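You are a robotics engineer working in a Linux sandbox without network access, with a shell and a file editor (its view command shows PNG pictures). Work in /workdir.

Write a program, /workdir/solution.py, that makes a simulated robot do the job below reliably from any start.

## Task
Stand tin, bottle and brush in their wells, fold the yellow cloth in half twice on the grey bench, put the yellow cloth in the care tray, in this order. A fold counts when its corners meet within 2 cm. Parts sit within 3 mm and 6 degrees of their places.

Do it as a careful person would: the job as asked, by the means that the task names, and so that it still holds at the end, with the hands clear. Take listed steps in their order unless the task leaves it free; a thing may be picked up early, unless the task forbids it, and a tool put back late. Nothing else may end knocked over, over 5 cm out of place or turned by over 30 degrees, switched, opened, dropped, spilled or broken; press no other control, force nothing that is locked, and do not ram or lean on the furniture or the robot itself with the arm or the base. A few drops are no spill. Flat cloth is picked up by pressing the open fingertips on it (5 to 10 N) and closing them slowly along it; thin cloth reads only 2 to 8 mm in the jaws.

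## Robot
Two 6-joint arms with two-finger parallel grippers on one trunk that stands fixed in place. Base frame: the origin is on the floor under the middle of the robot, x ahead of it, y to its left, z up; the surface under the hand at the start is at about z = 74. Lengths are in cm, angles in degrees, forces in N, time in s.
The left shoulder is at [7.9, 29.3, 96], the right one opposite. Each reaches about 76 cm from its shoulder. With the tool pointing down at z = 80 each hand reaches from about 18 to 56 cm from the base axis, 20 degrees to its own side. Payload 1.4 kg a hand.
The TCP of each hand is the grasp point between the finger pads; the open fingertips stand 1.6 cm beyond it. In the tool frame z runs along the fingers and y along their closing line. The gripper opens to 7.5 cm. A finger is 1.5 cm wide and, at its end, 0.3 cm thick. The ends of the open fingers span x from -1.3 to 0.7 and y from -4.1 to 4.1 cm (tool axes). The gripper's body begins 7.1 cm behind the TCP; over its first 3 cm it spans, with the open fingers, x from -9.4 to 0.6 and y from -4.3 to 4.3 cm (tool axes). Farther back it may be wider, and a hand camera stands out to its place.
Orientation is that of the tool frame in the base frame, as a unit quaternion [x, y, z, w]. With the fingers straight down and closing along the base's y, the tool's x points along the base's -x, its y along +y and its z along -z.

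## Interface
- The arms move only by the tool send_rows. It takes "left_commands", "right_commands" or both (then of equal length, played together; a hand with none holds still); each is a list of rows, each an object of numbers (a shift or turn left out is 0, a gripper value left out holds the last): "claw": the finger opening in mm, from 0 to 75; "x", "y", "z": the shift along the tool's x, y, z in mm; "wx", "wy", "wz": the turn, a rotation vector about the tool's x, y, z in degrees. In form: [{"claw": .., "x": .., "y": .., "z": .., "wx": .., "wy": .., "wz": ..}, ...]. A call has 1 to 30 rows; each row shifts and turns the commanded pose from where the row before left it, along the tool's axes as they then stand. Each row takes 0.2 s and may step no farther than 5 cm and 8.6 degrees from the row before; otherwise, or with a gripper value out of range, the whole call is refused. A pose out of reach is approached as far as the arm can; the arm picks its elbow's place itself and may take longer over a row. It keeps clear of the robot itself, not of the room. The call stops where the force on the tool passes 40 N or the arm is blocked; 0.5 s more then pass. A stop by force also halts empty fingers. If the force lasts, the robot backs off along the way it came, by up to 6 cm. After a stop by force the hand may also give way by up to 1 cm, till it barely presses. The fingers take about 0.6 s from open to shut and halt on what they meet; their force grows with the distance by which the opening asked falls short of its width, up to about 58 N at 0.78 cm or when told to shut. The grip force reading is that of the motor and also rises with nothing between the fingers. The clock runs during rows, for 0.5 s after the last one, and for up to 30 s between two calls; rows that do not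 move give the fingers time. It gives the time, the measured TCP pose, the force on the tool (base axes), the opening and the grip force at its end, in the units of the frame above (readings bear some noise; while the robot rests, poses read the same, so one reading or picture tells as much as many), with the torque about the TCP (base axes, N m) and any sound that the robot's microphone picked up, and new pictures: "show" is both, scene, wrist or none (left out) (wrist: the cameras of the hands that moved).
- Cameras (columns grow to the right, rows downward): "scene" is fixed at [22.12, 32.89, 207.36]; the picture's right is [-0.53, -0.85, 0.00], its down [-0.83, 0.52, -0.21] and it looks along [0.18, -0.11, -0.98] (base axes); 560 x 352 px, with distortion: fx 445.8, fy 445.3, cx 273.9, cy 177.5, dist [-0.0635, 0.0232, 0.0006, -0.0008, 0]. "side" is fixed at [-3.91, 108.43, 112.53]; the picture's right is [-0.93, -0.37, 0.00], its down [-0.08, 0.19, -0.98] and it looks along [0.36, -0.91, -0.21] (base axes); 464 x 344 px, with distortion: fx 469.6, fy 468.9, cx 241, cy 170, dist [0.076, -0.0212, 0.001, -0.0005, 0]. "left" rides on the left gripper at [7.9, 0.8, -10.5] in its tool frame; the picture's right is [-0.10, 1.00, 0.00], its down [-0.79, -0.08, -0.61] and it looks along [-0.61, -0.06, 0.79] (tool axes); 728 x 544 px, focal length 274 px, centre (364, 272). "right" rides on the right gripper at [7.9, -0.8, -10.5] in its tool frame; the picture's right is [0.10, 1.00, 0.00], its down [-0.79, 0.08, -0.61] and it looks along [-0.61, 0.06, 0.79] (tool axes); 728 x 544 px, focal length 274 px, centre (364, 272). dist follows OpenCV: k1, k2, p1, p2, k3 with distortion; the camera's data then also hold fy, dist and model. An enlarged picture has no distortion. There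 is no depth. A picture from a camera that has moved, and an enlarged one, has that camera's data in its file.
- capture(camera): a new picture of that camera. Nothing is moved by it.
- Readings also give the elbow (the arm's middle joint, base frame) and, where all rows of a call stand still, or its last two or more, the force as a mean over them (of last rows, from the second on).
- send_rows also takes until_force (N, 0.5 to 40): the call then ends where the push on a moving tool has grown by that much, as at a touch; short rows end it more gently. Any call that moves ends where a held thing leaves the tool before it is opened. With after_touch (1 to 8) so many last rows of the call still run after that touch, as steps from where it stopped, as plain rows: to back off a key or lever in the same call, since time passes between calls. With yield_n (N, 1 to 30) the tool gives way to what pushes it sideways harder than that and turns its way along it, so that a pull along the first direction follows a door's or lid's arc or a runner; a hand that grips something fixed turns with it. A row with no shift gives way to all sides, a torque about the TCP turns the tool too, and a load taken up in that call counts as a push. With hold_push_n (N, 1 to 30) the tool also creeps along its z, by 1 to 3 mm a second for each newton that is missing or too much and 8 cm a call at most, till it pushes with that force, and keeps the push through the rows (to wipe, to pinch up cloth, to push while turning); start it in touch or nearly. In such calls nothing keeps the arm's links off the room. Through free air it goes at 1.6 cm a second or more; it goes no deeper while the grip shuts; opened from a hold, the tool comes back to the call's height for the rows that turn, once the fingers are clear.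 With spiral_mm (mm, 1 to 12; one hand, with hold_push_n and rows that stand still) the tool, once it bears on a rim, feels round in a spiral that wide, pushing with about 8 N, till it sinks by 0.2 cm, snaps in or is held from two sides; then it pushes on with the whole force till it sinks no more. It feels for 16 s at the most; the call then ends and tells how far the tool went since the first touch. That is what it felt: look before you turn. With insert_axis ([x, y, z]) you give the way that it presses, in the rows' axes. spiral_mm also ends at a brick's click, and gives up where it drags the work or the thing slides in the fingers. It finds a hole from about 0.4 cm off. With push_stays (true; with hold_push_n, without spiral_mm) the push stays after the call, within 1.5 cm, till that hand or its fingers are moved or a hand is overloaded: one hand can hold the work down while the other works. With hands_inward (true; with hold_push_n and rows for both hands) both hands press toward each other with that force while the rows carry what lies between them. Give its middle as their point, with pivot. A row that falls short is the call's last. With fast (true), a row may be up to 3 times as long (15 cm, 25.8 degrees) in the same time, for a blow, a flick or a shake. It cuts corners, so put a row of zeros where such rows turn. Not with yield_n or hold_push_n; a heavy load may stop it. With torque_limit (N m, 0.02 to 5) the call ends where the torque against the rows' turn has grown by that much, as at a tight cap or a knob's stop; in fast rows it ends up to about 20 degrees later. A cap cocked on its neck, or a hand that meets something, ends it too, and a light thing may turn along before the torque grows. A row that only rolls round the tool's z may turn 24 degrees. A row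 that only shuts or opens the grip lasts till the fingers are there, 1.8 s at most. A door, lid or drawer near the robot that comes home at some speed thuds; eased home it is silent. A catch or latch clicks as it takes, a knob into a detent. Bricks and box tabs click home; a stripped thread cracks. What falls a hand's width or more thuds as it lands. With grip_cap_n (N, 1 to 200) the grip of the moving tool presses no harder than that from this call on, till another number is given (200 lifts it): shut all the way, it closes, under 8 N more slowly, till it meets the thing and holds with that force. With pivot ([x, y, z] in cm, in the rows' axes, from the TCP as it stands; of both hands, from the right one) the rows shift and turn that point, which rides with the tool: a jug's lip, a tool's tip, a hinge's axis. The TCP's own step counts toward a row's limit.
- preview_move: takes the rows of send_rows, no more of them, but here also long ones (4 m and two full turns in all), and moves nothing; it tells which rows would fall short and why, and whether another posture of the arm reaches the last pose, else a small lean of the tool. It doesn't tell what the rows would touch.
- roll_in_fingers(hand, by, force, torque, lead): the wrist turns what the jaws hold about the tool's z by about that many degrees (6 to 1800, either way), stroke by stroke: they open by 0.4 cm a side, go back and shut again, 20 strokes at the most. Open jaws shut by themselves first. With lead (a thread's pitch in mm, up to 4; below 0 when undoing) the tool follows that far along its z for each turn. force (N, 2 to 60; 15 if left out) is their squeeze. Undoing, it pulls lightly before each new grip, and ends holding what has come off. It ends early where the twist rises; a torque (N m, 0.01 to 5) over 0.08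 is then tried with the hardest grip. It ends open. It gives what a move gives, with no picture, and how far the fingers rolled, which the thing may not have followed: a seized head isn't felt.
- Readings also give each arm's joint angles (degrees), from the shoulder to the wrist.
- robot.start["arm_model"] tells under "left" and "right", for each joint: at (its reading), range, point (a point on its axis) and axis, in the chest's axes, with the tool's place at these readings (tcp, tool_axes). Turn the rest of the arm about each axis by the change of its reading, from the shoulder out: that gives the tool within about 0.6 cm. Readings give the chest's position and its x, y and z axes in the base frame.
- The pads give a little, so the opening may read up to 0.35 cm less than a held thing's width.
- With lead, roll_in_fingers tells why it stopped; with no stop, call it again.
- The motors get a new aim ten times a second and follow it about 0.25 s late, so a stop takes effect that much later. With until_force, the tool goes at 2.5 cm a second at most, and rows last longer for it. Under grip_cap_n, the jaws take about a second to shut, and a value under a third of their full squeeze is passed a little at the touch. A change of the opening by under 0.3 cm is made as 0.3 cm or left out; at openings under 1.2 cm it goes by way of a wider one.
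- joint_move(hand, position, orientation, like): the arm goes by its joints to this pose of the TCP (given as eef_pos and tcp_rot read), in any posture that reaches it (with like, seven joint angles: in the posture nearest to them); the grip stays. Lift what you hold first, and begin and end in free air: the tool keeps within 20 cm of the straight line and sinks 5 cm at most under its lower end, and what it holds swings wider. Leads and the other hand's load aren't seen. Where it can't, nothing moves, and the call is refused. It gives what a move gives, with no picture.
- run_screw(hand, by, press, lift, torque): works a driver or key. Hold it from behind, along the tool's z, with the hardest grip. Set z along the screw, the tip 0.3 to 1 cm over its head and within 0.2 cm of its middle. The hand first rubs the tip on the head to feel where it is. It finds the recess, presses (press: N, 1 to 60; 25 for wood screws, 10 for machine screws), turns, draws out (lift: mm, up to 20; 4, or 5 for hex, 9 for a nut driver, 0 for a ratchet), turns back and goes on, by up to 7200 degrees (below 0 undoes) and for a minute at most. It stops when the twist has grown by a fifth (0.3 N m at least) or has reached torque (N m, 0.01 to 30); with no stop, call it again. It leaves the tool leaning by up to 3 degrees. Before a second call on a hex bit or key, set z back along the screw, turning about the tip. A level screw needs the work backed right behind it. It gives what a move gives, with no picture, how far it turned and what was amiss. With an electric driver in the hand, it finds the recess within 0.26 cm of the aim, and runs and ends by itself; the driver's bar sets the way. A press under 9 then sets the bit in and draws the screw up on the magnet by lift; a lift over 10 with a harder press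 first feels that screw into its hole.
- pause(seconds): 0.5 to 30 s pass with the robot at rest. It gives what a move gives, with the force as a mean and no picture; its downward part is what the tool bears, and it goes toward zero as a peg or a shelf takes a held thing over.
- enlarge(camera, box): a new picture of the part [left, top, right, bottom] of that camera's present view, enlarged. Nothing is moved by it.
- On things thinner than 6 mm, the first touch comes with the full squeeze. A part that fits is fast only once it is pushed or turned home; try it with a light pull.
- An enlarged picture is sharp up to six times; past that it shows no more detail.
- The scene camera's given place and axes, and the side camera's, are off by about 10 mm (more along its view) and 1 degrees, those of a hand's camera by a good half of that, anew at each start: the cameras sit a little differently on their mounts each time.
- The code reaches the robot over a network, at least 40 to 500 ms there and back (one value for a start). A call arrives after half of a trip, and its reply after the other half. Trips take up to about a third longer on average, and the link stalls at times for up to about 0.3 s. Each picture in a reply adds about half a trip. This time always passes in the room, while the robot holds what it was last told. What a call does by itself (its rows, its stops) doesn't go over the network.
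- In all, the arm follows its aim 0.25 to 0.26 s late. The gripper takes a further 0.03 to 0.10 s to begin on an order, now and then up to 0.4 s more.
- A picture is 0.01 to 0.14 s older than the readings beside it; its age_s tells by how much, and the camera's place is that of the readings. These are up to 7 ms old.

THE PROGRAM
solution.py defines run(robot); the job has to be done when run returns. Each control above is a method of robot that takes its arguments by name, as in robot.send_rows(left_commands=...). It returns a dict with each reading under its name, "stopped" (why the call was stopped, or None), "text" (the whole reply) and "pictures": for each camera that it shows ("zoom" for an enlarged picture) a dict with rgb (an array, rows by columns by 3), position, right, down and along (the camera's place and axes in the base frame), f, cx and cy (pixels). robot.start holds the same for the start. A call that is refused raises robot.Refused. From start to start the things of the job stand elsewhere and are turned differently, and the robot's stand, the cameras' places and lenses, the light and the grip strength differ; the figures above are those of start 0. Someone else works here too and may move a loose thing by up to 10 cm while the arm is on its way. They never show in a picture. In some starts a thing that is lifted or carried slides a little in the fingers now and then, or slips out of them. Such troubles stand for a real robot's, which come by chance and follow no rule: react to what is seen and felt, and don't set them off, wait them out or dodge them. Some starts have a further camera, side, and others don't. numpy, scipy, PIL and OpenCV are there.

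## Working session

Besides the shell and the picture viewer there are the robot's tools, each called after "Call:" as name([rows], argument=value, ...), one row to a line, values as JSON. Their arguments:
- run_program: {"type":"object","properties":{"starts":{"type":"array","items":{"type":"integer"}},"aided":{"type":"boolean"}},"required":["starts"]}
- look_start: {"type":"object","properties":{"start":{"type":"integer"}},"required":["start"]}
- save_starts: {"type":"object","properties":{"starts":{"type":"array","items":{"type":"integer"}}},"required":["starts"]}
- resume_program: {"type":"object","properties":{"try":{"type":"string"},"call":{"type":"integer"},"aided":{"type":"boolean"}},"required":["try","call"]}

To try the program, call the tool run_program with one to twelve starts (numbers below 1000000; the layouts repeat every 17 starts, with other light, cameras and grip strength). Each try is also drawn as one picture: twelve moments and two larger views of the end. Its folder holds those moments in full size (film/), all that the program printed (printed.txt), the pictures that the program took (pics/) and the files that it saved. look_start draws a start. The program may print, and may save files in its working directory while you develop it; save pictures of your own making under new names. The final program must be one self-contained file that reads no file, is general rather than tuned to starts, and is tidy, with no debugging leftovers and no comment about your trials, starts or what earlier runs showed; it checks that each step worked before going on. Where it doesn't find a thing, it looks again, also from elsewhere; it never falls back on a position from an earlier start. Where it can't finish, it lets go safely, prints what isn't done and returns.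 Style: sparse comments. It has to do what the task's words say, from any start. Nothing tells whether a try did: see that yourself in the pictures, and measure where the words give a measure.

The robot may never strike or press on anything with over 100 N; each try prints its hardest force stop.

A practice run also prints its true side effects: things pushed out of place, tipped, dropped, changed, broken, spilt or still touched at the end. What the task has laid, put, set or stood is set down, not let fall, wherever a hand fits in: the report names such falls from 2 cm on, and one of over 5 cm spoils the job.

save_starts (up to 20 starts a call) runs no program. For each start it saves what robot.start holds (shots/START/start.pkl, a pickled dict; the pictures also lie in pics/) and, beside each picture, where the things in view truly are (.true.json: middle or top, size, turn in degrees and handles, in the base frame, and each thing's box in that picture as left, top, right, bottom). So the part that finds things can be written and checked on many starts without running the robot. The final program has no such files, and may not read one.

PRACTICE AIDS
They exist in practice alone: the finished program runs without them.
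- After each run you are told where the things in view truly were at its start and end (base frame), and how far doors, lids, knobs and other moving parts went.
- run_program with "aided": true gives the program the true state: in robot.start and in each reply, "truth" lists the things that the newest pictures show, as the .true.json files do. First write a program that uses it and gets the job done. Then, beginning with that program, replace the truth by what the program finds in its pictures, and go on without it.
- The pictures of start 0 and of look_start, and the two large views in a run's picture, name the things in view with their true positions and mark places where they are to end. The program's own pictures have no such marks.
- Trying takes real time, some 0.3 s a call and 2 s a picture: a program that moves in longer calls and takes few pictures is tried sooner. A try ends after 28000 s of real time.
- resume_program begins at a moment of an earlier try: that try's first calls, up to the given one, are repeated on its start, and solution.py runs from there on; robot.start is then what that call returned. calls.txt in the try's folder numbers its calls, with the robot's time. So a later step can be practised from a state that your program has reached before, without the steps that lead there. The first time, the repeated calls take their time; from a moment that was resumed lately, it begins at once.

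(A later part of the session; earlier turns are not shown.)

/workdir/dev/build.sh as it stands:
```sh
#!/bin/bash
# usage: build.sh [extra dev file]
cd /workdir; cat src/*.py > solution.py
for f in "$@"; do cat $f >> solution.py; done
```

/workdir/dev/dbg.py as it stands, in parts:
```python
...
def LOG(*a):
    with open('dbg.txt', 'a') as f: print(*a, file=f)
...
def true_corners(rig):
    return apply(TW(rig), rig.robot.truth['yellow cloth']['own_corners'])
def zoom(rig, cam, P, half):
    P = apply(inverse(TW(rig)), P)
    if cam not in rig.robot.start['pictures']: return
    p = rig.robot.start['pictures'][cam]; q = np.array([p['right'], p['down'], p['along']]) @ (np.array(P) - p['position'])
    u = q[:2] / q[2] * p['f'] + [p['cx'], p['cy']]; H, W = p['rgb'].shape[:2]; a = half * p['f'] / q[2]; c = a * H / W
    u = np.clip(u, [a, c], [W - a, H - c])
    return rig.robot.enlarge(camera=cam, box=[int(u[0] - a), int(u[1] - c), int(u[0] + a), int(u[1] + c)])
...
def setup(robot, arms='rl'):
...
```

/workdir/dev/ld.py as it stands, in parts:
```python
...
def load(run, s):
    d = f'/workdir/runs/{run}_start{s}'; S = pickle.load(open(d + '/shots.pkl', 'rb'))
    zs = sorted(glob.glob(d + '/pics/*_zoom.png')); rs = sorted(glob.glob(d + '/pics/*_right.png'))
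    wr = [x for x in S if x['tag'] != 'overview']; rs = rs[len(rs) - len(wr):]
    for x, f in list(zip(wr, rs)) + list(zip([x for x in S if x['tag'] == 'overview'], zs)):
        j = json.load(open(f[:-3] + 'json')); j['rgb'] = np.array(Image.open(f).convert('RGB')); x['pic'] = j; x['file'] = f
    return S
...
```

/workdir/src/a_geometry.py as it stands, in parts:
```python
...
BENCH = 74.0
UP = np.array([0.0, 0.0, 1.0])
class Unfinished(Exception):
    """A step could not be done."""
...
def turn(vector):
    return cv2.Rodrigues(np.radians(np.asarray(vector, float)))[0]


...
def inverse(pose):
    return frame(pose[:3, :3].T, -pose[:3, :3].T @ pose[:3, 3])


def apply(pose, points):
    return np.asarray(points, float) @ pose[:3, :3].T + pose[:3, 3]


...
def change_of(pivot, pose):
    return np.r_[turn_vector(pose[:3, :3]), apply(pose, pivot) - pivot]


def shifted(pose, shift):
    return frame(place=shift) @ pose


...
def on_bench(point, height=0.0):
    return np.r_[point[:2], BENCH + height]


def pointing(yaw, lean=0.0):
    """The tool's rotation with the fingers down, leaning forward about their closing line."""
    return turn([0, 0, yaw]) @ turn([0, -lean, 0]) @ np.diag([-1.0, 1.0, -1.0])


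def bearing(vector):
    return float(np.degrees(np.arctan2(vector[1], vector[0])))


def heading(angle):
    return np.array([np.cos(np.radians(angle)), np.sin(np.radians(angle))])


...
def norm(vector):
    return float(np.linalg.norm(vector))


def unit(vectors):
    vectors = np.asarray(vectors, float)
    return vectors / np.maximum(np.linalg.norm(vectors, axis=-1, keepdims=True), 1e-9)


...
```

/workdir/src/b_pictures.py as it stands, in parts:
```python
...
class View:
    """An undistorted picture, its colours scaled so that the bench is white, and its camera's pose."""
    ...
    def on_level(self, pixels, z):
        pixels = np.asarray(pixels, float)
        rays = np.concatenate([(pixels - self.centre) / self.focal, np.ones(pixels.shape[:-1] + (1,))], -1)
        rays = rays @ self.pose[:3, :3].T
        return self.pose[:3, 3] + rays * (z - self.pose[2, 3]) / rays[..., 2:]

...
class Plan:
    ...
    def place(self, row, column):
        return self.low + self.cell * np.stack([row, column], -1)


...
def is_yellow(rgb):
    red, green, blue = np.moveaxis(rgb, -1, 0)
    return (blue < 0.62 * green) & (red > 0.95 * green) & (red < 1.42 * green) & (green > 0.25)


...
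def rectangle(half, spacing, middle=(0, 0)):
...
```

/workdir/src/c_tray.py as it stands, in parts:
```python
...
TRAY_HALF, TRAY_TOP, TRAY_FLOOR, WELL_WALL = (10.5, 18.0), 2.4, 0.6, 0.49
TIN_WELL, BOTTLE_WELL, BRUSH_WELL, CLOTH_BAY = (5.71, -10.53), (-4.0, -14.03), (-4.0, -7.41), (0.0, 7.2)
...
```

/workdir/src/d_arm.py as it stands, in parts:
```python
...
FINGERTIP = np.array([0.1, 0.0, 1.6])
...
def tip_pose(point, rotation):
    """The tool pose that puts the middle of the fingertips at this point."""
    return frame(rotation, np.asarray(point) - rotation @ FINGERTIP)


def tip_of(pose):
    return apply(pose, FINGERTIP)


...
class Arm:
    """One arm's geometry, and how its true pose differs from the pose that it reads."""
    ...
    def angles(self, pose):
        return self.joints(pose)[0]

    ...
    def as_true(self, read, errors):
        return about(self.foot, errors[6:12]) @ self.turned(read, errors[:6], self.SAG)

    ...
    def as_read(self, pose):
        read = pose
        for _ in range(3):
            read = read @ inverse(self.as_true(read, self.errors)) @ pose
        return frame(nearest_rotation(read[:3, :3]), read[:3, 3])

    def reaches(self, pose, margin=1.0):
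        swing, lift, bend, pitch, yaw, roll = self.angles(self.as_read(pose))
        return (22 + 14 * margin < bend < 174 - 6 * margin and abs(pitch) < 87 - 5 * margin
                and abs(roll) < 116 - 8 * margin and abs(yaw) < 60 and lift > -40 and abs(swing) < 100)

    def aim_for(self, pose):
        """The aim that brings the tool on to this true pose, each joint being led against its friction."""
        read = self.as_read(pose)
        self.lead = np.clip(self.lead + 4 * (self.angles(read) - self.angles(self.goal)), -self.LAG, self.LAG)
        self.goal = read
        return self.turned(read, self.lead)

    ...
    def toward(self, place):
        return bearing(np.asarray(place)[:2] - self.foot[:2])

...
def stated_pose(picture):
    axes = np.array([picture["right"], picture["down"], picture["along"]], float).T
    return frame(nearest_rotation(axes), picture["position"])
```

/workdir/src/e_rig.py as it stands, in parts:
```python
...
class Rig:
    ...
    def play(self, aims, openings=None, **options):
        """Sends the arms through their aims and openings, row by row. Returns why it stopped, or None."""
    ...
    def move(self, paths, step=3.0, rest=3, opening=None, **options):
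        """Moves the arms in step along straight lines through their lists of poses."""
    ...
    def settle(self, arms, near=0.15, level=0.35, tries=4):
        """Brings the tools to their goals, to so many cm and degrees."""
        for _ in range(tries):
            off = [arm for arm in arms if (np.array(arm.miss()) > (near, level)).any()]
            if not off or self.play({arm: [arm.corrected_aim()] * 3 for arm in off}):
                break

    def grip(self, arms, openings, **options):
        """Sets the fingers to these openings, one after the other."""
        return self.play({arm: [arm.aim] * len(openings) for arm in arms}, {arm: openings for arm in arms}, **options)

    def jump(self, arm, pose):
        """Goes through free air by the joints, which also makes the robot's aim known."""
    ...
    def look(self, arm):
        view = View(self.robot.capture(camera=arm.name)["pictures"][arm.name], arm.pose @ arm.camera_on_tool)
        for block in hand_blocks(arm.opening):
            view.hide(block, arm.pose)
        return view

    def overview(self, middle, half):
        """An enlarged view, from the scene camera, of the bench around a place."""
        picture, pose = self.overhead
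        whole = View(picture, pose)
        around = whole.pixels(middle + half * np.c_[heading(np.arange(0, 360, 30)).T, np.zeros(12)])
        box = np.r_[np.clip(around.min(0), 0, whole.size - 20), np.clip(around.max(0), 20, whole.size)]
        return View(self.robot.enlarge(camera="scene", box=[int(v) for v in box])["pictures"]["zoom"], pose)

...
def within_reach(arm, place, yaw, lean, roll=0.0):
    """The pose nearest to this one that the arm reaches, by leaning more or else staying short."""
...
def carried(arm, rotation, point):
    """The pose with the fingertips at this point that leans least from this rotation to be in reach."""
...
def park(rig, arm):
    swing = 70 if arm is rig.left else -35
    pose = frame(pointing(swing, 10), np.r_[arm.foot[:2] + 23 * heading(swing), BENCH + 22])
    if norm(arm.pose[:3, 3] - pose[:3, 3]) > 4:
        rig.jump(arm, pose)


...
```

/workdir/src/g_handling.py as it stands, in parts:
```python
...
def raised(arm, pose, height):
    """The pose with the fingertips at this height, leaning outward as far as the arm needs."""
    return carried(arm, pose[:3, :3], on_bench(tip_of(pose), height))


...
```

View /workdir/t2.png

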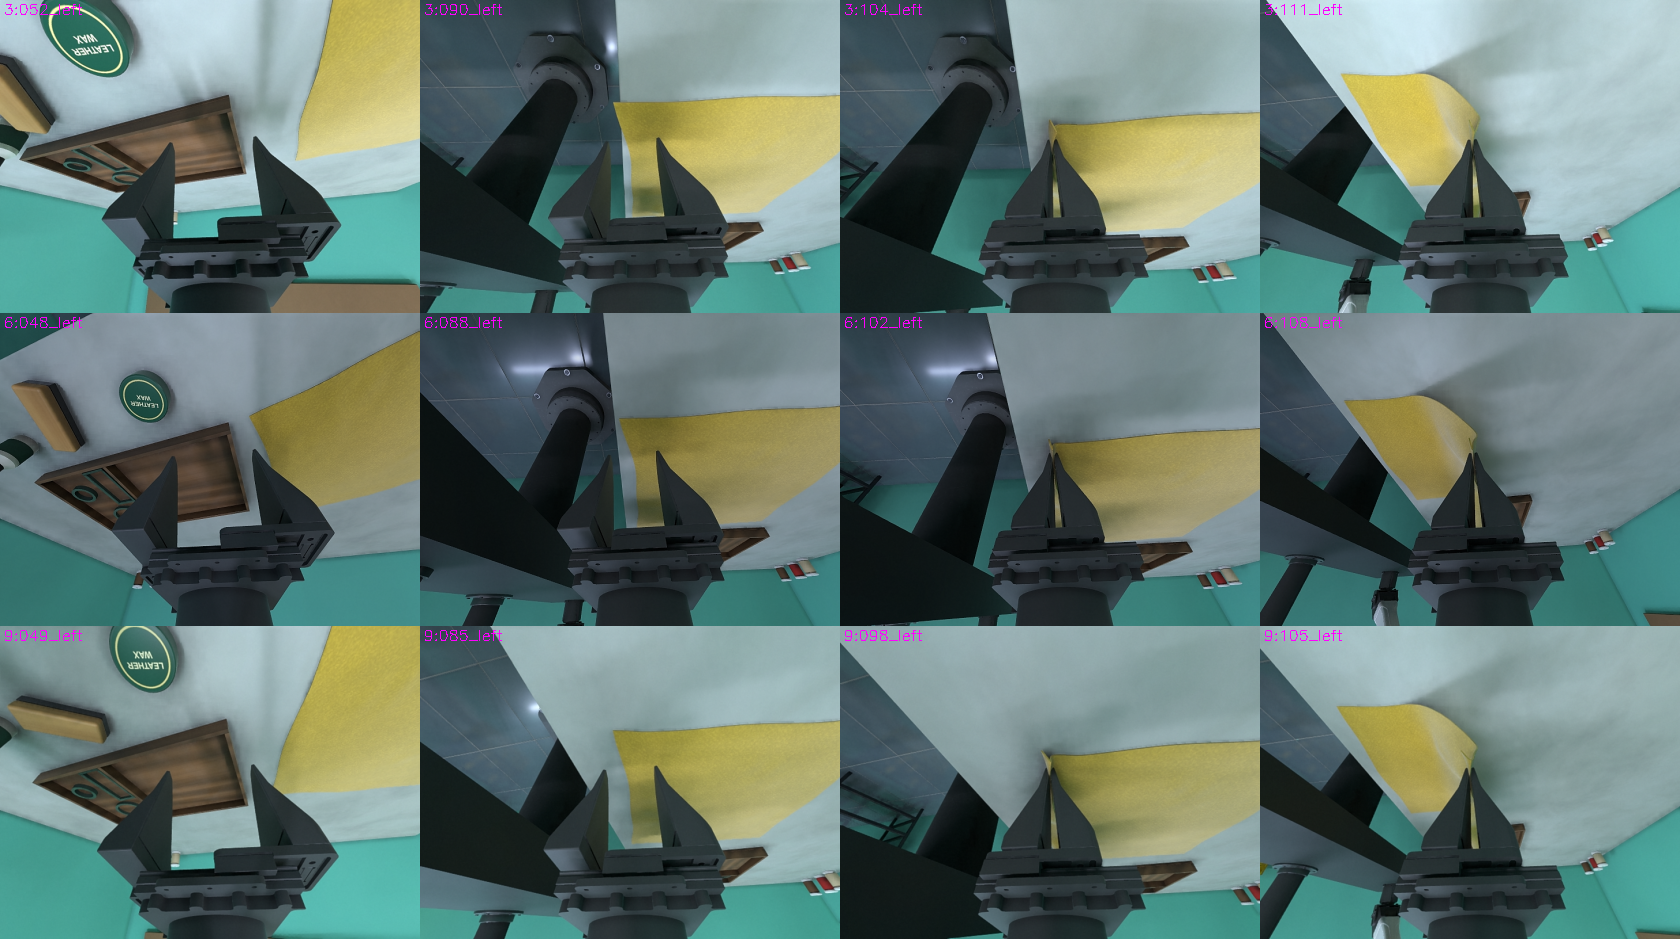

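```bash
cd /workdir; mkdir -p bak/src_c; cp src/* bak/src_c/
cat > src/h_cloth.py <<'E'
# ---------------------------------------------------------------- seeing the cloth and the bench

def outlines(view, mask, blocked, z):
    """The outlines of a mask's patches on a level, largest first, without their blocked parts."""
    mask = cv2.morphologyEx((mask & (view.hidden == 0)).astype(np.uint8), cv2.MORPH_OPEN, np.ones((3, 3), np.uint8))
    contours = cv2.findContours(mask, cv2.RETR_EXTERNAL, cv2.CHAIN_APPROX_NONE)[0]
    blocked = np.pad((view.hidden | blocked)[1:-1, 1:-1], 1, constant_values=1)
    blocked = cv2.dilate(blocked, np.ones((5, 5), np.uint8))
    patches = []
    for contour in sorted(contours, key=cv2.contourArea, reverse=True)[:5]:
        pixels = contour[blocked[contour[:, 0, 1], contour[:, 0, 0]] == 0, 0]
        points = view.on_level(pixels, z)
        points = points[(apply(inverse(view.pose), points)[:, 2] > 0) & (np.abs(points[:, :2] - (45, 15)) < 55).all(1)]
        if len(points) > 30:
            points[:, 2] = BENCH
            patches.append(points[np.unique(np.rint(points / 0.15), axis=0, return_index=True)[1]])
    return patches


def cloth_patches(view, height=0.15):
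    return outlines(view, is_yellow(view.rgb), False, BENCH + height)


def fit_side(outline, start, end, width):
    """The straight part of an outline near a line, as a point and a direction, or None."""
    middle, along = (start + end) / 2, unit(end - start)
    across = np.cross(UP, along)
    run, off = (outline - middle) @ along, (outline - middle) @ across
    near = (np.abs(run) < norm(end - start) / 2) & (np.abs(off) < width)
    run, off = run[near], off[near]
    if len(run) < 12:
        return None
    slopes, offsets = np.mgrid[-0.3:0.31:0.02, -width:width:0.1].reshape(2, -1)
    votes = np.maximum(1 - ((off - slopes[:, None] * run - offsets[:, None]) / 0.35) ** 2, 0).sum(1)
    best = (votes * (1 - np.abs(slopes))).argmax()
    close = np.abs(off - slopes[best] * run - offsets[best]) < 0.4
    if close.sum() < 12 or np.ptp(run[close]) < 2:
        return None
    slope, offset = np.polyfit(run[close], off[close], 1)
    return middle + offset * across, unit(along + slope * across)


def crossing(first, second):
    (point, along), (other, way) = first, second
    return point + along * np.cross(other - point, way)[2] / np.cross(along, way)[2]


def bench_edge(view, start, end, width):
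    """The bench's edge near a line, as a point and a direction, or None."""
    cloth = cv2.dilate(is_yellow(view.rgb).astype(np.uint8), np.ones((7, 7), np.uint8))
    patches = outlines(view, (view.rgb.min(-1) > 0.52) | (cloth > 0), cloth, BENCH)
    return fit_side(patches[0], start, end, width) if patches else None


def cloth_corner(view, guess, outward, radius, height=0.15):
    """The cloth's outermost corner near a guess, or None."""
    outline = np.concatenate(cloth_patches(view, height) + [np.zeros((0, 3))])
    near = outline[np.linalg.norm(outline - guess, axis=1) < radius]
    if len(near) < 15:
        return None
    corner = near[(near @ outward).argmax()]
    around = outline[np.linalg.norm(outline - corner, axis=1) < 2.5] - corner
    aside = around @ np.cross(UP, outward)
    return corner if aside.min() < -1 and aside.max() > 1 and (around @ outward).max() < 0.2 else None


class Sheet:
    """A four-sided outline. Its corners are near left, near right, far right and far left, seen along a bearing."""

    def __init__(self, outline, ahead=0.0):
        box = cv2.boxPoints(cv2.minAreaRect(outline[:, :2].astype(np.float32))).astype(float)
        order = np.argsort([(bearing(corner - box.mean(0)) - 90 - ahead) % 360 for corner in box])
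        box = np.c_[box, np.full(4, BENCH)][order]
        sides = [fit_side(outline, start, end, 2.0) or (start, unit(end - start))
                 for start, end in zip(box, np.roll(box, -1, 0))]
        self.corners = a, b, c, d = np.array([crossing(sides[k - 1], sides[k]) for k in range(4)])
        self.middle, self.outline = self.corners.mean(0), outline
        self.length, self.width = norm(b + c - a - d) / 2, norm(c + d - a - b) / 2
        self.right = unit(b + c - a - d)
        self.far = np.cross(UP, self.right)

    def measures(self, length, width, within):
        return abs(self.length - length) < within and abs(self.width - width) < within
E
cat > src/i_folding.py <<'E'
# ---------------------------------------------------------------- handling the cloth

AHEAD, LEFT = np.eye(3)[:2]
CLOTH_HELD = 0.09


class Press:
    """Hands that bear on the bench with a steady force."""

    def __init__(self, rig, poses, force):
        self.rig, self.poses, self.force = rig, dict(poses), force
        rig.move({arm: [shifted(pose, 1.3 * UP)] for arm, pose in poses.items()})
        rig.settle(list(poses), 0.15, 0.5, 3)
        rig.move({arm: [shifted(pose, 0.2 * UP)] for arm, pose in poses.items()}, step=0.5, rest=2)
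        self.aims = {arm: arm.aim for arm in poses}
        for _ in range(7):
            if all(abs(force - arm.force[2]) < 1.3 for arm in poses):
                break
            self.adjust(0.0)
            rig.play({arm: [aim] * 3 for arm, aim in self.aims.items()})

    def adjust(self, gain):
        """Corrects the force, and takes out a share of what the fingertips trail behind."""
        for arm, pose in self.poses.items():
            down = np.clip((self.force - arm.force[2]) / 14, -0.3, 0.35)
            # A leaning hand would skid forward as it is pressed down.
            back = -1.6 * down * (arm.force[2] > 2.0) * pose[:3, 2]
            aside = (back + gain * (tip_of(pose) - tip_of(arm.pose))) * [1, 1, 0]
            self.aims[arm] = shifted(self.aims[arm], aside - down * UP)

    def glide(self, shifts, shares, lifts=0.0, openings=None):
        aims = {arm: [shifted(self.aims[arm], share * shift + lift * UP) for share, lift in np.broadcast(shares, lifts)]
                for arm, shift in shifts.items()}
        for arm, shift in shifts.items():
            self.aims[arm], self.poses[arm] = aims[arm][-1], shifted(self.poses[arm], shares[-1] * shift)
        self.rig.play(aims, None if openings is None else dict.fromkeys(aims, openings))

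    def anchor(self):
        self.poses = {arm: tip_pose(tip_of(arm.pose), pose[:3, :3]) for arm, pose in self.poses.items()}

    def shut(self, inward):
        """Closes the fingers slowly: the inner ones stay, and the outer ones sweep in."""
        self.anchor()
        openings = np.arange(max(arm.opening for arm in inward) - 0.35, 1.25, -0.35)
        for first in range(0, len(openings), 5):
            part = list(openings[first:first + 5])
            self.adjust(0.7)
            self.glide({arm: 0.175 * way for arm, way in inward.items()}, range(1, len(part) + 1), openings=part)
        self.adjust(0.7)
        self.rig.play({arm: [aim] * 4 for arm, aim in self.aims.items()}, dict.fromkeys(inward, [0]), grip_cap_n=200)

    def rise(self, height):
        self.anchor()
        self.rig.move({arm: [shifted(pose, height * UP)] for arm, pose in self.poses.items()}, step=0.8)


def hover(rig, poses, height, opening):
    """Brings empty hands above these poses."""
    for arm, pose in poses.items():
        change = change_of(arm.pose[:3, 3], pose @ inverse(arm.pose))
        if norm(change[3:5]) > 12 or norm(change[:3]) > 50:
            if tip_of(arm.pose)[2] < BENCH + 7:
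                rig.move({arm: [raised(arm, arm.pose, 9)]})
            rig.jump(arm, raised(arm, pose, max(height, 14)))
    rig.move({arm: [raised(arm, pose, height)] for arm, pose in poses.items()}, opening=opening)


def view_from_above(rig, arm, middle, height, yaw=0.0):
    pose = within_reach(arm, on_bench(middle, height + 1.6), yaw, 0)
    hover(rig, {arm: pose}, height, 0)
    return rig.look(arm)


def see_sheet(rig, arm, middle, length, width, within=3.0, ahead=0.0):
    """Finds the cloth near a place from above, as a sheet of about this size. Returns it with the view."""
    for shift, height in ((0, 17), (-3, 23), (3, 23)):
        view = view_from_above(rig, arm, middle + shift * AHEAD, height, ahead)
        for outline in cloth_patches(view, 0.4)[:1]:
            sheet = Sheet(outline, ahead)
            if sheet.measures(length, width, within):
                return sheet, view
            middle = sheet.middle
    raise Unfinished("the cloth was not seen lying as it should")


def find_bench(rig):
    """Measures the x of the bench's near edge and the y of its left edge."""
    for x, y, yaw in ((39, 28, 90), (42, 34, 100), (34, 36, 110)):
        view = view_from_above(rig, rig.left, np.array([x, y]), 20, yaw)
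        near = bench_edge(view, on_bench([26, 12]), on_bench([26, 44]), 16)
        left = bench_edge(view, on_bench([34, 55]), on_bench([70, 55]), 20)
        if near and left:
            return crossing(near, (on_bench([0, 25]), AHEAD))[0], crossing(left, (on_bench([40, 0]), LEFT))[1]
    raise Unfinished("the bench's edges were not found")


def find_cloth(rig):
    """The open cloth, from the scene camera or else from the left hand."""
    for arm in rig.arms:
        park(rig, arm)
    for attempt in range(3):
        if attempt < 2:
            view = rig.overview(on_bench([48, 22]), 42 + 15 * attempt)
        else:
            view = view_from_above(rig, rig.left, np.array([36, 22]), 28)
        for sheet in map(Sheet, cloth_patches(view)):
            if sheet.length > 20 and sheet.measures(sheet.width, sheet.length, 4):
                return sheet
    raise Unfinished("the cloth was not found lying open")


def slide_cloth(rig, sheet, place):
    """Slides the open cloth by its near corners until the middle of its near edge is at this place."""
    starts, ends, poses = {}, {}, {}
    for arm, corner in zip(rig.arms, sheet.corners):
        starts[arm] = corner + 2.5 * (sheet.far + arm.side * sheet.right)
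        ends[arm] = place + 2.5 * AHEAD + arm.side * (norm(sheet.corners[0] - sheet.corners[1]) / 2 - 2.3) * LEFT
        farther = max(starts[arm], ends[arm], key=lambda point: norm(point - arm.foot))
        rotation = carried(arm, pointing(arm.toward(starts[arm]), 10), farther)[:3, :3]
        poses[arm] = carried(arm, rotation, starts[arm])
    hover(rig, poses, 3, 0)
    press = Press(rig, poses, 4)
    count = int(max(norm(ends[arm] - starts[arm]) for arm in rig.arms) / 4) + 1
    for step in range(count + 1):
        press.adjust(0.5)
        press.glide({arm: (ends[arm] - starts[arm]) / count * (step < count) for arm in rig.arms}, (0.25, 0.5, 0.75, 1, 1))
    press.rise(6)


def scoop_pose(arm, edge, inward, yaw, depth, thickness, leans):
    """One fingertip on the bench just outside an edge of the cloth, and the other this deep on the cloth."""
    middle = on_bench(edge, thickness / 2) + (depth - 0.7) / 2 * inward
    tilt = turn(np.degrees(thickness / (depth + 0.7)) * np.cross(inward, UP))
    for lean in leans:
        poses = [tip_pose(middle + height * UP, tilt @ pointing(yaw, lean)) for height in (0, -0.5, 5)]
        if all(arm.reaches(pose, 0.5) for pose in poses):
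            return poses[0]
    raise Unfinished("the cloth is out of the %s arm's reach" % arm.name)


def let_cloth_go(rig, inward, opening=4.0):
    """Opens the outer fingers, which lays the held edge out flat, and lifts the hands."""
    openings = [1.3] + list(np.arange(1.8, opening + 0.1, 0.5))
    widths = openings + openings[-1:] * 3
    rig.play({arm: [shifted(arm.aim, -width / 2 * way) for width in widths] for arm, way in inward.items()},
             dict.fromkeys(inward, openings))
    paths = {}
    for arm, way in inward.items():
        pose = shifted(arm.as_true(arm.goal, arm.errors), -opening / 2 * way)
        arm.goal, paths[arm] = arm.as_read(pose), [raised(arm, shifted(pose, -1.5 * way), 8)]
    rig.move(paths, step=1.0)


# ---------------------------------------------------------------- the first fold

CORNER_INSET, CORNER_DEPTH, HEM = 2.3, 3.7, 2.5


def take_corners(rig, corners):
    """Pinches up the cloth's near corners with hands that face each other. Returns their poses, or None."""
    def scoops():
        across = unit(corners[rig.left] - corners[rig.right])
        inward = np.cross(across, UP)
        return inward, {arm: scoop_pose(arm, corner - arm.side * CORNER_INSET * across, inward, bearing(-arm.side * across),
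                                        CORNER_DEPTH, 0.12, range(10, 36, 5)) for arm, corner in corners.items()}

    inward, poses = scoops()
    hover(rig, poses, 5, CORNER_DEPTH + 0.7)
    for arm in rig.arms:
        outward = unit(arm.side * np.cross(UP, inward) - inward)
        corners[arm] = cloth_corner(rig.look(arm), corners[arm], outward, 5)
        if corners[arm] is None:
            return None
    inward, poses = scoops()
    press = Press(rig, poses, 7)
    press.shut(dict.fromkeys(rig.arms, inward))
    press.rise(4)
    if min(arm.opening for arm in rig.arms) > CLOTH_HELD:
        return press.poses
    rig.move({arm: [shifted(pose, 1.2 * UP)] for arm, pose in press.poses.items()})
    let_cloth_go(rig, dict.fromkeys(rig.arms, inward))
    return None


def lay_in_two(rig, poses, place, size):
    """Lets the cloth hang, lays its lower half from this place on, and brings the held half back over it."""
    line = tip_of(poses[rig.left]) - tip_of(poses[rig.right])
    span, drop = norm(line[:2]), size - 3.0
    rotations = {arm: turn([0, 0, 90 - bearing(line)]) @ pose[:3, :3] for arm, pose in poses.items()}

    def follow(points, way, path, **options):
        rig.move({arm: [carried(arm, rotations[arm], points[arm] + out * way + height * UP) for out, height in path]
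                  for arm in rig.arms}, **options)

    points = {arm: place + arm.side * span / 2 * LEFT for arm in rig.arms}
    rig.move({arm: [raised(arm, shifted(pose, 5 * AHEAD), 15)] for arm, pose in poses.items()}, step=1.5, rest=0)
    follow(points, AHEAD, [(5, 26), (-3, drop + 2.5)], step=1.5, rest=6)
    follow(points, AHEAD, [(-1, drop - 0.2), (3.5, drop - 3), (17, drop - 13.5)], step=1.2)
    corners = {arm: cloth_corner(rig.look(arm), place + arm.side * size / 2 * LEFT, unit(arm.side * LEFT - AHEAD), 7)
               for arm in rig.arms}
    if any(corner is None for corner in corners.values()) or min(arm.opening for arm in rig.arms) < CLOTH_HELD:
        follow(points, AHEAD, [(drop - 2, 4), (drop, 1.8)], step=1.2)
        let_cloth_go(rig, dict.fromkeys(rig.arms, -AHEAD))
        return None
    across, middle = unit(corners[rig.left] - corners[rig.right]), sum(corners.values()) / 2
    way = np.cross(across, UP)
    points = {arm: middle + arm.side * span / 2 * across + HEM * way for arm in rig.arms}
    follow(points, way, [(8, 9.5), (2.5, 4.3), (0.5, 2.6), (0, 1.8)], step=1.0)
    rig.settle(rig.arms, 0.15, 1.0, 2)
    let_cloth_go(rig, dict.fromkeys(rig.arms, way))
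    return middle + size / 4 * way


def fold_once(rig, place):
    """Folds the open cloth so that its edges meet at this place. Returns the strip's middle and length."""
    for attempt in range(4):
        sheet = find_cloth(rig)
        if norm(sheet.corners[:2].mean(0) - place) > 3 or abs(bearing(sheet.far)) > 6:
            slide_cloth(rig, sheet, place)
            sheet = find_cloth(rig)
        size = (sheet.length + sheet.width) / 2
        poses = take_corners(rig, dict(zip(rig.arms, sheet.corners)))
        middle = None if poses is None else lay_in_two(rig, poses, place, size)
        if middle is not None:
            return middle, size
    raise Unfinished("the cloth could not be folded once")


# ---------------------------------------------------------------- the second fold

OVERHANG, END_INSET, FLAP, SLANT = 3.5, 5.5, 2.0, 45
HOP, DRAG_FORCE, DRAG_OPENING = 2.5, 5, 0


def slanted(point, way, slant, lean):
    """The fingertips at a point, closing along a way and slanting toward it."""
    return tip_pose(point, turn(slant * np.cross(way, UP)) @ pointing(bearing(way) + 90, lean))


def drag(rig, arm, point, shift):
    """Drags folded cloth along under the fingertips, which take a fresh hold after every short stretch."""
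    pose = carried(arm, pointing(0), on_bench(point + shift, 0.3))
    pose = carried(arm, pose[:3, :3], on_bench(point, 0.3))
    hover(rig, {arm: pose}, 3, DRAG_OPENING)
    press, count = Press(rig, {arm: pose}, DRAG_FORCE), int(norm(shift) / HOP) + 1
    for hop in range(count):
        if hop:
            press.glide({arm: shift}, [0] * 5, (1.6, 1.6, 0.3, 0, 0))
        press.adjust(0.0)
        press.glide({arm: shift / count}, (0.33, 0.67, 1, 1, 1))
    press.rise(3)


def bring_to_edge(rig, middle, size, edge_y):
    """Drags the strip until its left end stands out over the bench's edge. Returns the strip and that edge."""
    arm = rig.left
    for stroke in range(14):
        strip, view = see_sheet(rig, arm, middle + 6 * LEFT, size, size / 2)
        edge = bench_edge(view, on_bench([strip.middle[0] - 12, edge_y]), on_bench([strip.middle[0] + 25, edge_y]), 3)
        end = strip.corners[0] + END_INSET * unit(strip.corners[3] - strip.corners[0])
        missing = OVERHANG + (crossing(edge, (end, LEFT))[1] if edge else edge_y) - end[1]
        if edge and -1.0 < missing < 0.5:
            return strip, edge
        shift = np.clip(missing / 0.8, -9, 9) * LEFT
        # Pulling off the middle line turns the strip straight.
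        aside = np.clip(12 * strip.right[0], -3, 3)
        drag(rig, arm, strip.middle + np.sign(missing) * (-6 * strip.right - aside * strip.far), shift)
        middle = strip.middle + 0.7 * shift
    raise Unfinished("the cloth could not be brought to the bench's edge")


def take_end(rig, strip, edge):
    """Grips both layers of the strip's end where it stands out. Returns the hand's lean and inset, or None."""
    arm, way = rig.left, strip.right
    root = crossing(edge, (strip.corners[0] + END_INSET * strip.far, way))
    overhang = (root - strip.corners[0]) @ way

    def under(out, height, opening=7.2):
        """The pose with the lower fingertip this far out from the bench's edge and this high."""
        upward = way * np.cos(np.radians(slant)) + UP * np.sin(np.radians(slant))
        return slanted(root - out * way + height * UP + opening / 2 * upward, way, slant, lean)

    for slant, lean in [(slant, lean) for leans in ((0, 5, 10), (15, 20)) for slant in range(SLANT, 24, -5) for lean in leans]:
        if all(arm.reaches(under(*stop), 0.5) for stop in ((overhang + 1, 2.5), (overhang + 1, -2), (1, 0.5, 0))):
            break
    else:
        raise Unfinished("the bench's edge is out of reach")
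    rig.move({arm: [under(overhang - 2, 9), under(overhang + 1, 2.5)]}, opening=7.2)
    rig.settle([arm], 0.2, 0.7, 2)
    corner = cloth_corner(rig.look(arm), strip.corners[0], -unit(way + strip.far), 3, 0.4)
    if corner is not None:
        root = root + (corner - strip.corners[0]) @ strip.far * strip.far
    deep, out = min(1.8, 7.2 * np.sin(np.radians(slant)) - 1.5), overhang - FLAP - 0.6
    rig.move({arm: [under(overhang + 1, -deep), under(out + 0.5, -deep)]}, step=1.2, rest=1)
    rig.move({arm: [under(out + 0.5, -0.3), under(out, 0.5)]}, step=0.6)
    openings = list(np.arange(6.6, 1.2, -0.6)) + [0] * 4
    rig.play({arm: [arm.aim_for(under(out, 0.5, max(opening, 0.3))) for opening in openings]}, {arm: openings})
    if CLOTH_HELD < arm.opening < 0.6:
        return lean
    rig.grip([arm], [2, 4, 6, 7.2, 7.2])
    rig.move({arm: [under(overhang + 2, 0), under(overhang + 2, 6)]}, step=1.0)
    return None


def lay_in_four(rig, strip, lean, place, way):
    """Lets the strip hang, lays its lower half from this place along a way, and brings the held half back."""
    arm, drop, slant = rig.left, strip.length - FLAP, 40

    def follow(point, way, path, **options):
        poses = [slanted(point + out * way + height * UP, way, slant, lean) for out, height, slant in path]
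        rig.move({arm: [carried(arm, pose[:3, :3], tip_of(pose)) for pose in poses]}, **options)

    follow(on_bench(tip_of(arm.pose)), strip.right, [(1.5, 5, 30), (7, 15, 15), (17, 25, 0)], step=1.2, rest=0)
    follow(place, way, [(-3, drop + 3, 0)], step=1.5, rest=6)
    follow(place, way, [(-1, drop - 0.2, 0), (3.5, drop - 3, 0), (17, drop - 13.5, -5)], step=1.2)
    far = np.cross(UP, way)
    view = rig.look(arm)
    corner = cloth_corner(view, place - END_INSET * far, -unit(way + far), 8, 0.4)
    if corner is None:
        raise Unfinished("the strip's free end was not seen")
    side = fit_side(cloth_patches(view, 0.4)[0], corner + 0.5 * far, corner + 14 * far, 1.5)
    far = side[1] if side else far
    way = np.cross(far, UP)
    end = corner + END_INSET * far + FLAP * way
    follow(end, way, [(8, 9.5, 20)], step=1.0)
    again = cloth_corner(rig.look(arm), corner, -unit(way + far), 2.5, 0.4)
    end = end if again is None else end + again - corner
    follow(end, way, [(2.5, 4.3, slant), (0.4, 2.2, slant), (0, 1.2, slant)], step=0.8)
    rig.settle([arm], 0.15, 1.0, 2)
    let_end_go(rig, end + 1.2 * UP, way, slant, lean)
    return end + 5.5 * way + (strip.width / 2 - END_INSET) * far, way


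def let_end_go(rig, point, way, slant, lean):
    """Lifts the upper finger off the held end, and draws the lower one out from under it."""
    arm, upward = rig.left, way * np.cos(np.radians(slant)) + UP * np.sin(np.radians(slant))
    openings = [1.3, 2, 2.7, 3.4, 4.1, 4.5, 4.5]
    rig.play({arm: [arm.aim_for(slanted(point + opening / 2 * upward, way, slant, lean)) for opening in openings]},
             {arm: openings})
    rig.move({arm: [slanted(point + 2.25 * upward - out * way + height * UP, way, slant, lean)
                    for out, height in ((4.5, 0.5), (6, 6))]}, step=0.6)


def fold_again(rig, middle, size, edge_y, place, way):
    """Folds the strip so that its ends meet at this place. Returns the stack's middle and way."""
    park(rig, rig.right)
    for attempt in range(4):
        strip, edge = bring_to_edge(rig, middle, size, edge_y)
        lean = take_end(rig, strip, edge)
        if lean is not None:
            return lay_in_four(rig, strip, lean, place, way)
        middle = strip.middle
    raise Unfinished("the cloth could not be folded a second time")


# ---------------------------------------------------------------- laying the cloth in the tray

CREASE_DEPTH, LIFT = 3.4, 17


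def take_crease(rig, stack):
    arm, inward = rig.right, -stack.right
    pose = scoop_pose(arm, stack.corners[1:3].mean(0), inward, bearing(stack.far), CREASE_DEPTH, 0.6, range(0, 36, 5))
    hover(rig, {arm: pose}, 4, CREASE_DEPTH + 0.7)
    press = Press(rig, {arm: pose}, 7)
    press.shut({arm: inward})
    press.rise(4)
    return press.poses[arm] if arm.opening > CLOTH_HELD else None


def lay_in_tray(rig, middle, way, size):
    arm = rig.right
    park(rig, rig.left)
    for attempt in range(3):
        stack, _ = see_sheet(rig, arm, middle, size / 2, size / 2, ahead=bearing(way) + 90)
        pose = take_crease(rig, stack)
        if pose is not None:
            break
    else:
        raise Unfinished("the folded cloth could not be picked up")
    way, drop = -rig.tray[:3, 1], stack.length - 1.5
    rotation = turn([0, 0, bearing(way) - bearing(stack.right)]) @ pose[:3, :3]
    start = apply(rig.tray, np.r_[CLOTH_BAY, TRAY_FLOOR]) - stack.length / 2 * way
    if LIFT > 12:
        rig.move({arm: [raised(arm, shifted(pose, -out * stack.right), height) for out, height in ((3, 9), (9, drop + 4))]}, step=1.2, rest=0)
        path = [(-2.5, drop + 4), (-2.5, drop + 1), (0, drop - 0.3), (3.5, drop - 2.2), (drop - 2.5, 4.5), (drop, 1.8)]
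    else:
        path = [(-3, LIFT), (drop / 2, LIFT), (drop - 2, 4), (drop, 1.8)]
    rig.move({arm: [carried(arm, rotation, start + out * way + height * UP) for out, height in path]}, step=1.2)
    rig.settle([arm], 0.2, 1.0, 2)
    rig.grip([arm], [1.5, 3, 4, 4])
    rig.move({arm: [raised(arm, shifted(arm.pose, 0.5 * way), 14)]}, step=1.2)


def do_cloth(rig):
    near, left = find_bench(rig)
    x, rim = max(near + 3, 28), apply(rig.tray, rectangle(TRAY_HALF, 2)[0] @ np.eye(3)[:2])[:, 1].max()
    middle, size = fold_once(rig, on_bench([x, max(rim + 3.5, -2) + 15]))
    way = np.r_[heading(-80), 0]
    middle, way = fold_again(rig, middle, size, left, on_bench([x + END_INSET, max(rim + 4.5, -2) + 15]), way)
    lay_in_tray(rig, middle, way, size)
E
cat > dev/c1.py <<'E'
KEYS = [(28.5, 45.5), (37, 31), (38.0, 37.8), (37, 33), (37.5, 35.1), (38, 27), (34, 36), (37, 25), (33, 30), (34.3, 29.8), (38, 41), (40, 28), (24.7, 28.8), (33, 44), (32, 34), (34, 38), (42, 27)]
def layout(robot):
    c = np.array([t for t in robot.start['truth'] if t['name'] == 'yellow cloth'][0]['own_corners'][0][:2])
    return int(np.argmin(np.linalg.norm(np.array(KEYS) - c, axis=1)))
RIG = []
def r1(a): return np.round(np.asarray(a, float), 1).ravel().tolist()
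def TC(shot=None):
    rig = RIG[0]; C = true_corners(rig)
    if shot: zoom(rig, shot if shot in rig.robot.start['pictures'] else 'scene', C.mean(0) * [1, 1, 0] + [0, 0, max(C[:, 2].mean(), 77)], 18); C = true_corners(rig)
    if not hasattr(rig, 'o'): rig.o = np.argsort([(bearing(c - C.mean(0)) - 90) % 360 for c in C])
    return C[rig.o]
def rel(C, ref, way): return r1(np.array([(C - ref) @ way, (C - ref) @ np.cross(UP, way), C[..., 2] - BENCH]).T)
def wrapf(name, after=None, before=None):
    f = globals()[name]
    def g(*a, **k):
        b = before(*a) if before else None
        r = f(*a, **k)
        if after: LOG(name.upper(), after(r, b, *a))
        return r
    globals()[name] = g
def mx(C): return 'max %.1f' % max(norm(a - b) for a in C for b in C)
def _cc(r, b, view, guess, *a):
    if r is None: return 'None'
    C = TC(); d = np.linalg.norm((C - r)[:, :2], axis=1); return [(int(i), r1((r - C[i])[:2]), r1(C[i, 2] - BENCH)) for i in np.argsort(d)[:2] if d[i] < 3]
wrapf('cloth_corner', _cc)
wrapf('find_bench', lambda r, b, rig: r1([r[0] - (rig.tray[0, 3] - 24.5), r[1] - (rig.tray[1, 3] + 73.5)]))
wrapf('find_cloth', lambda r, b, rig: (r1((r.corners - TC())[:2, :2]), r1([r.length, r.width])))
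wrapf('take_corners', lambda r, b, rig, c: (r is not None, rig.left.opening, rig.right.opening, [rel(C, tip_of(a.pose), AHEAD) for a, C in zip(rig.arms, TC('side'))]))
def g1(C): return r1(C[0] - C[3]), r1(C[1] - C[2])
wrapf('lay_in_two', lambda r, b, rig, *a: (r is not None, g1(TC('side'))))
def _drag(r, C0, rig, arm, point, shift):
    C = TC('side'); return 'hop %s F %s W %s' % (HOP, DRAG_FORCE, DRAG_OPENING), '%.1f %.2f' % (shift[1], (C - C0).mean(0)[1] / shift[1]), 'dir %.0f' % bearing(C[1] + C[2] - C[0] - C[3])
def _predrag(rig, *a):
    global HOP, DRAG_FORCE, DRAG_OPENING
    if DRAGS: rig.nd = getattr(rig, 'nd', rig.k) + 1; HOP, DRAG_FORCE, DRAG_OPENING = DRAGS[rig.nd % len(DRAGS)]
    return TC()
DRAGS = []
wrapf('drag', _drag, _predrag)
wrapf('bring_to_edge', lambda r, b, rig, *a: ('true over', r1((TC()[[0, 3]] - [0, rig.tray[1, 3] + 73.5, BENCH])[:, 1:]), 'seen %.1f' % (r[0].corners[0, 1] - crossing(r[1], (r[0].corners[0], LEFT))[1]), 'dir %.0f' % bearing(r[0].right), r1([r[0].length, r[0].width]), g1(TC())))
wrapf('take_end', lambda r, b, rig, s, e: ('lean', r, 'w', rig.left.opening, 'tool', r1(apply(inverse(rig.left.pose), TC('side')[[0, 3]]) - FINGERTIP)))
def _down(rig, point, way, *a):
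    C = TC('side'); F = on_bench(C[1:3].mean(0)); LOG('DOWN2', 'held', rel(C[[0, 3]], F, way), 'free', rel(C[1:3], F, way), 'tip', rel(tip_of(rig.left.pose), F, way), 'dir %.0f' % bearing(way))
wrapf('let_end_go', None, _down)
def stack(way, shot='side'):
    C = TC(shot); return 'TL,TR,BL', rel(C[[0, 1, 3]], on_bench(C[2]), way), mx(C)
wrapf('lay_in_four', lambda r, b, rig, *a: stack(r[1]))
wrapf('take_crease', lambda r, b, rig, s: (r is not None, rig.right.opening, r1([s.length, s.width]), stack(s.right)))
wrapf('lay_in_tray', lambda r, b, rig, *a: (park(rig, rig.right), stack(-LEFT, 'scene'), 'at', r1(apply(inverse(rig.tray), TC().mean(0))))[1:])
def begin(robot):
    k = layout(robot); rig = setup(robot); rig.k = k; RIG.append(rig); TC(); return rig, k
E
cat > dev/y1.py <<'E'
DRAGS = [(2.5, 5, 0), (1.5, 5, 0), (2.5, 2.5, 0), (2.5, 5, 6), (4.6, 5, 0), (2.5, 9, 0), (1.5, 3, 6)]
@guarded
def run(robot):
    global END_INSET, LIFT, SLANT
    rig, k = begin(robot)
    END_INSET = (4.5, 6.5)[k % 2]; LIFT = (17, 8)[k // 2 % 2]; SLANT = (45, 45, 35)[k % 3]
    LOG('V', k, END_INSET, LIFT, SLANT)
    do_cloth(rig)
E
dev/build.sh dev/dbg.py dev/c1.py dev/y1.py; python3 -c "import solution"; cat dev/ld.py; grep -n "def \|^class " src/g_handling.py | head -3
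```

```text
import sys, glob, json, pickle, cv2, numpy as np
from PIL import Image
exec(''.join(open(f).read() for f in sorted(glob.glob('/workdir/src/*.py'))))
np.set_printoptions(precision=2, suppress=True, linewidth=200)
def load(run, s):
    d = f'/workdir/runs/{run}_start{s}'; S = pickle.load(open(d + '/shots.pkl', 'rb'))
    zs = sorted(glob.glob(d + '/pics/*_zoom.png')); rs = sorted(glob.glob(d + '/pics/*_right.png'))
    wr = [x for x in S if x['tag'] != 'overview']; rs = rs[len(rs) - len(wr):]
    for x, f in list(zip(wr, rs)) + list(zip([x for x in S if x['tag'] == 'overview'], zs)):
        j = json.load(open(f[:-3] + 'json')); j['rgb'] = np.array(Image.open(f).convert('RGB')); x['pic'] = j; x['file'] = f
    return S
def view_of(x):
    v = View(x['pic'], x['cam'])
    if 'tool' in x:
        for b in hand_blocks(x['opening']): v.hide(b, x['tool'])
    return v
NAMES = dict(tin='green wax tin', bottle='leather cream bottle', brush='wooden polishing brush'); HEIGHT = dict(tin=2.4, bottle=6.8, brush=2.8)
def true_part(x, name):
    t = x['truth'][NAMES[name]]; c = apply(x['TW'], t['centre'])
    return flat(c[0], c[1], t['yaw'] + 90 + bearing(x['TW'][:3, 0]), c[2] - HEIGHT[name] / 2)
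def sheet(ims, cols, f='/workdir/t.png'):
    ims = list(ims); ims += [ims[0] * 0] * (-len(ims) % cols)
    cv2.imwrite(f, np.vstack([np.hstack(ims[i:i + cols]) for i in range(0, len(ims), cols)])[..., ::-1])
7:def spot(rig, view, part, middle, radius):
15:def find_part(rig, part, parts):
30:def pose_at_well(rig, part):
```

```bash
cd /workdir; cat > dev/v5.py <<'E'
exec(open('/workdir/dev/ld.py').read())
ims=[]
for s in (1,3,6,9):
    fs=sorted(glob.glob(f'runs/032_start{s}/pics/*_left.png'))
    for f in [fs[7], fs[12], fs[-1]]:
        j=json.load(open(f[:-3]+'json')); j['rgb']=np.array(Image.open(f).convert('RGB')); v=View(j,stated_pose(j))
        m=(v.rgb.min(-1)>0.52); y=is_yellow(v.rgb)
        im=j['rgb'].copy(); im[m]=im[m]*0.5+np.array([0,0,120]); im[y]=(255,0,0); ims.append(cv2.resize(im,(400,300)))
sheet(ims,3)
start=pickle.load(open('shots/3/start.pkl','rb')); L=Arm('left',start)
for x,y,yaw in ((39,28,90),(42,34,100),(34,36,110)):
    p=within_reach(L,on_bench([x,y],21.6),yaw,0); print(p[:3,3],L.angles(p))
for m in ([44,19],[44,38],[40,52],[36,52]):
    p=within_reach(L,on_bench(m,18.6),0,0); print(p[:3,3],L.angles(p), p[0,2])
for root in ([42,49.3],[37,59.3],[34,59.3],[36,54.3]):
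  way=-LEFT
  for slant in (45,40,35,30,25):
    ok=[]
    for lean in (0,5,10,15,20):
        up=way*np.cos(np.radians(slant))+UP*np.sin(np.radians(slant))
        ok.append(all(L.reaches(slanted(on_bench(root)-o*way+h*UP+w/2*up,way,slant,lean),0.5) for o,h,w in ((4.5,2.5,7.2),(4.5,-2,7.2),(1,.5,0))))
    print(root,slant,np.array(ok).astype(int))
E
python3 dev/v5.py
```

```text
[39.  28.  95.6] [ 4.2  13.   95.55 71.45  0.   85.8 ]
[42.  34.  95.6] [13.35 19.92 86.56 73.51  0.   86.65]
[34.  36.  95.6] [ 20.99   2.77 107.25  69.98   0.    89.01]
[44.  19.  92.6] [-14.55  38.95  64.61  76.44   0.    14.55] 0.0
[44.  38.  92.6] [ 10.67  37.14  67.58  75.27   0.   -10.67] 0.0
[40.  52.  92.6] [ 29.79  40.21  62.51  77.28   0.   -29.79] 0.0
[36.  52.  92.6] [ 32.58  31.24  76.96  71.8    0.   -32.58] 0.0
[42, 49.3] 45 [0 0 0 0 1]
[42, 49.3] 40 [0 0 0 1 1]
[42, 49.3] 35 [0 0 1 1 1]
[42, 49.3] 30 [0 1 1 1 1]
[42, 49.3] 25 [1 1 1 1 1]
[37, 59.3] 45 [0 0 0 0 0]
[37, 59.3] 40 [0 0 0 0 0]
[37, 59.3] 35 [0 0 0 0 0]
[37, 59.3] 30 [0 0 0 0 1]
[37, 59.3] 25 [0 0 1 1 1]
[34, 59.3] 45 [0 0 0 0 0]
[34, 59.3] 40 [0 0 0 0 0]
[34, 59.3] 35 [0 0 0 0 0]
[34, 59.3] 30 [0 0 0 1 1]
[34, 59.3] 25 [0 0 1 1 1]
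[36, 54.3] 45 [0 0 0 0 0]
[36, 54.3] 40 [0 0 0 0 1]
[36, 54.3] 35 [0 0 0 1 1]
[36, 54.3] 30 [0 1 1 1 1]
[36, 54.3] 25 [1 1 1 1 1]
```

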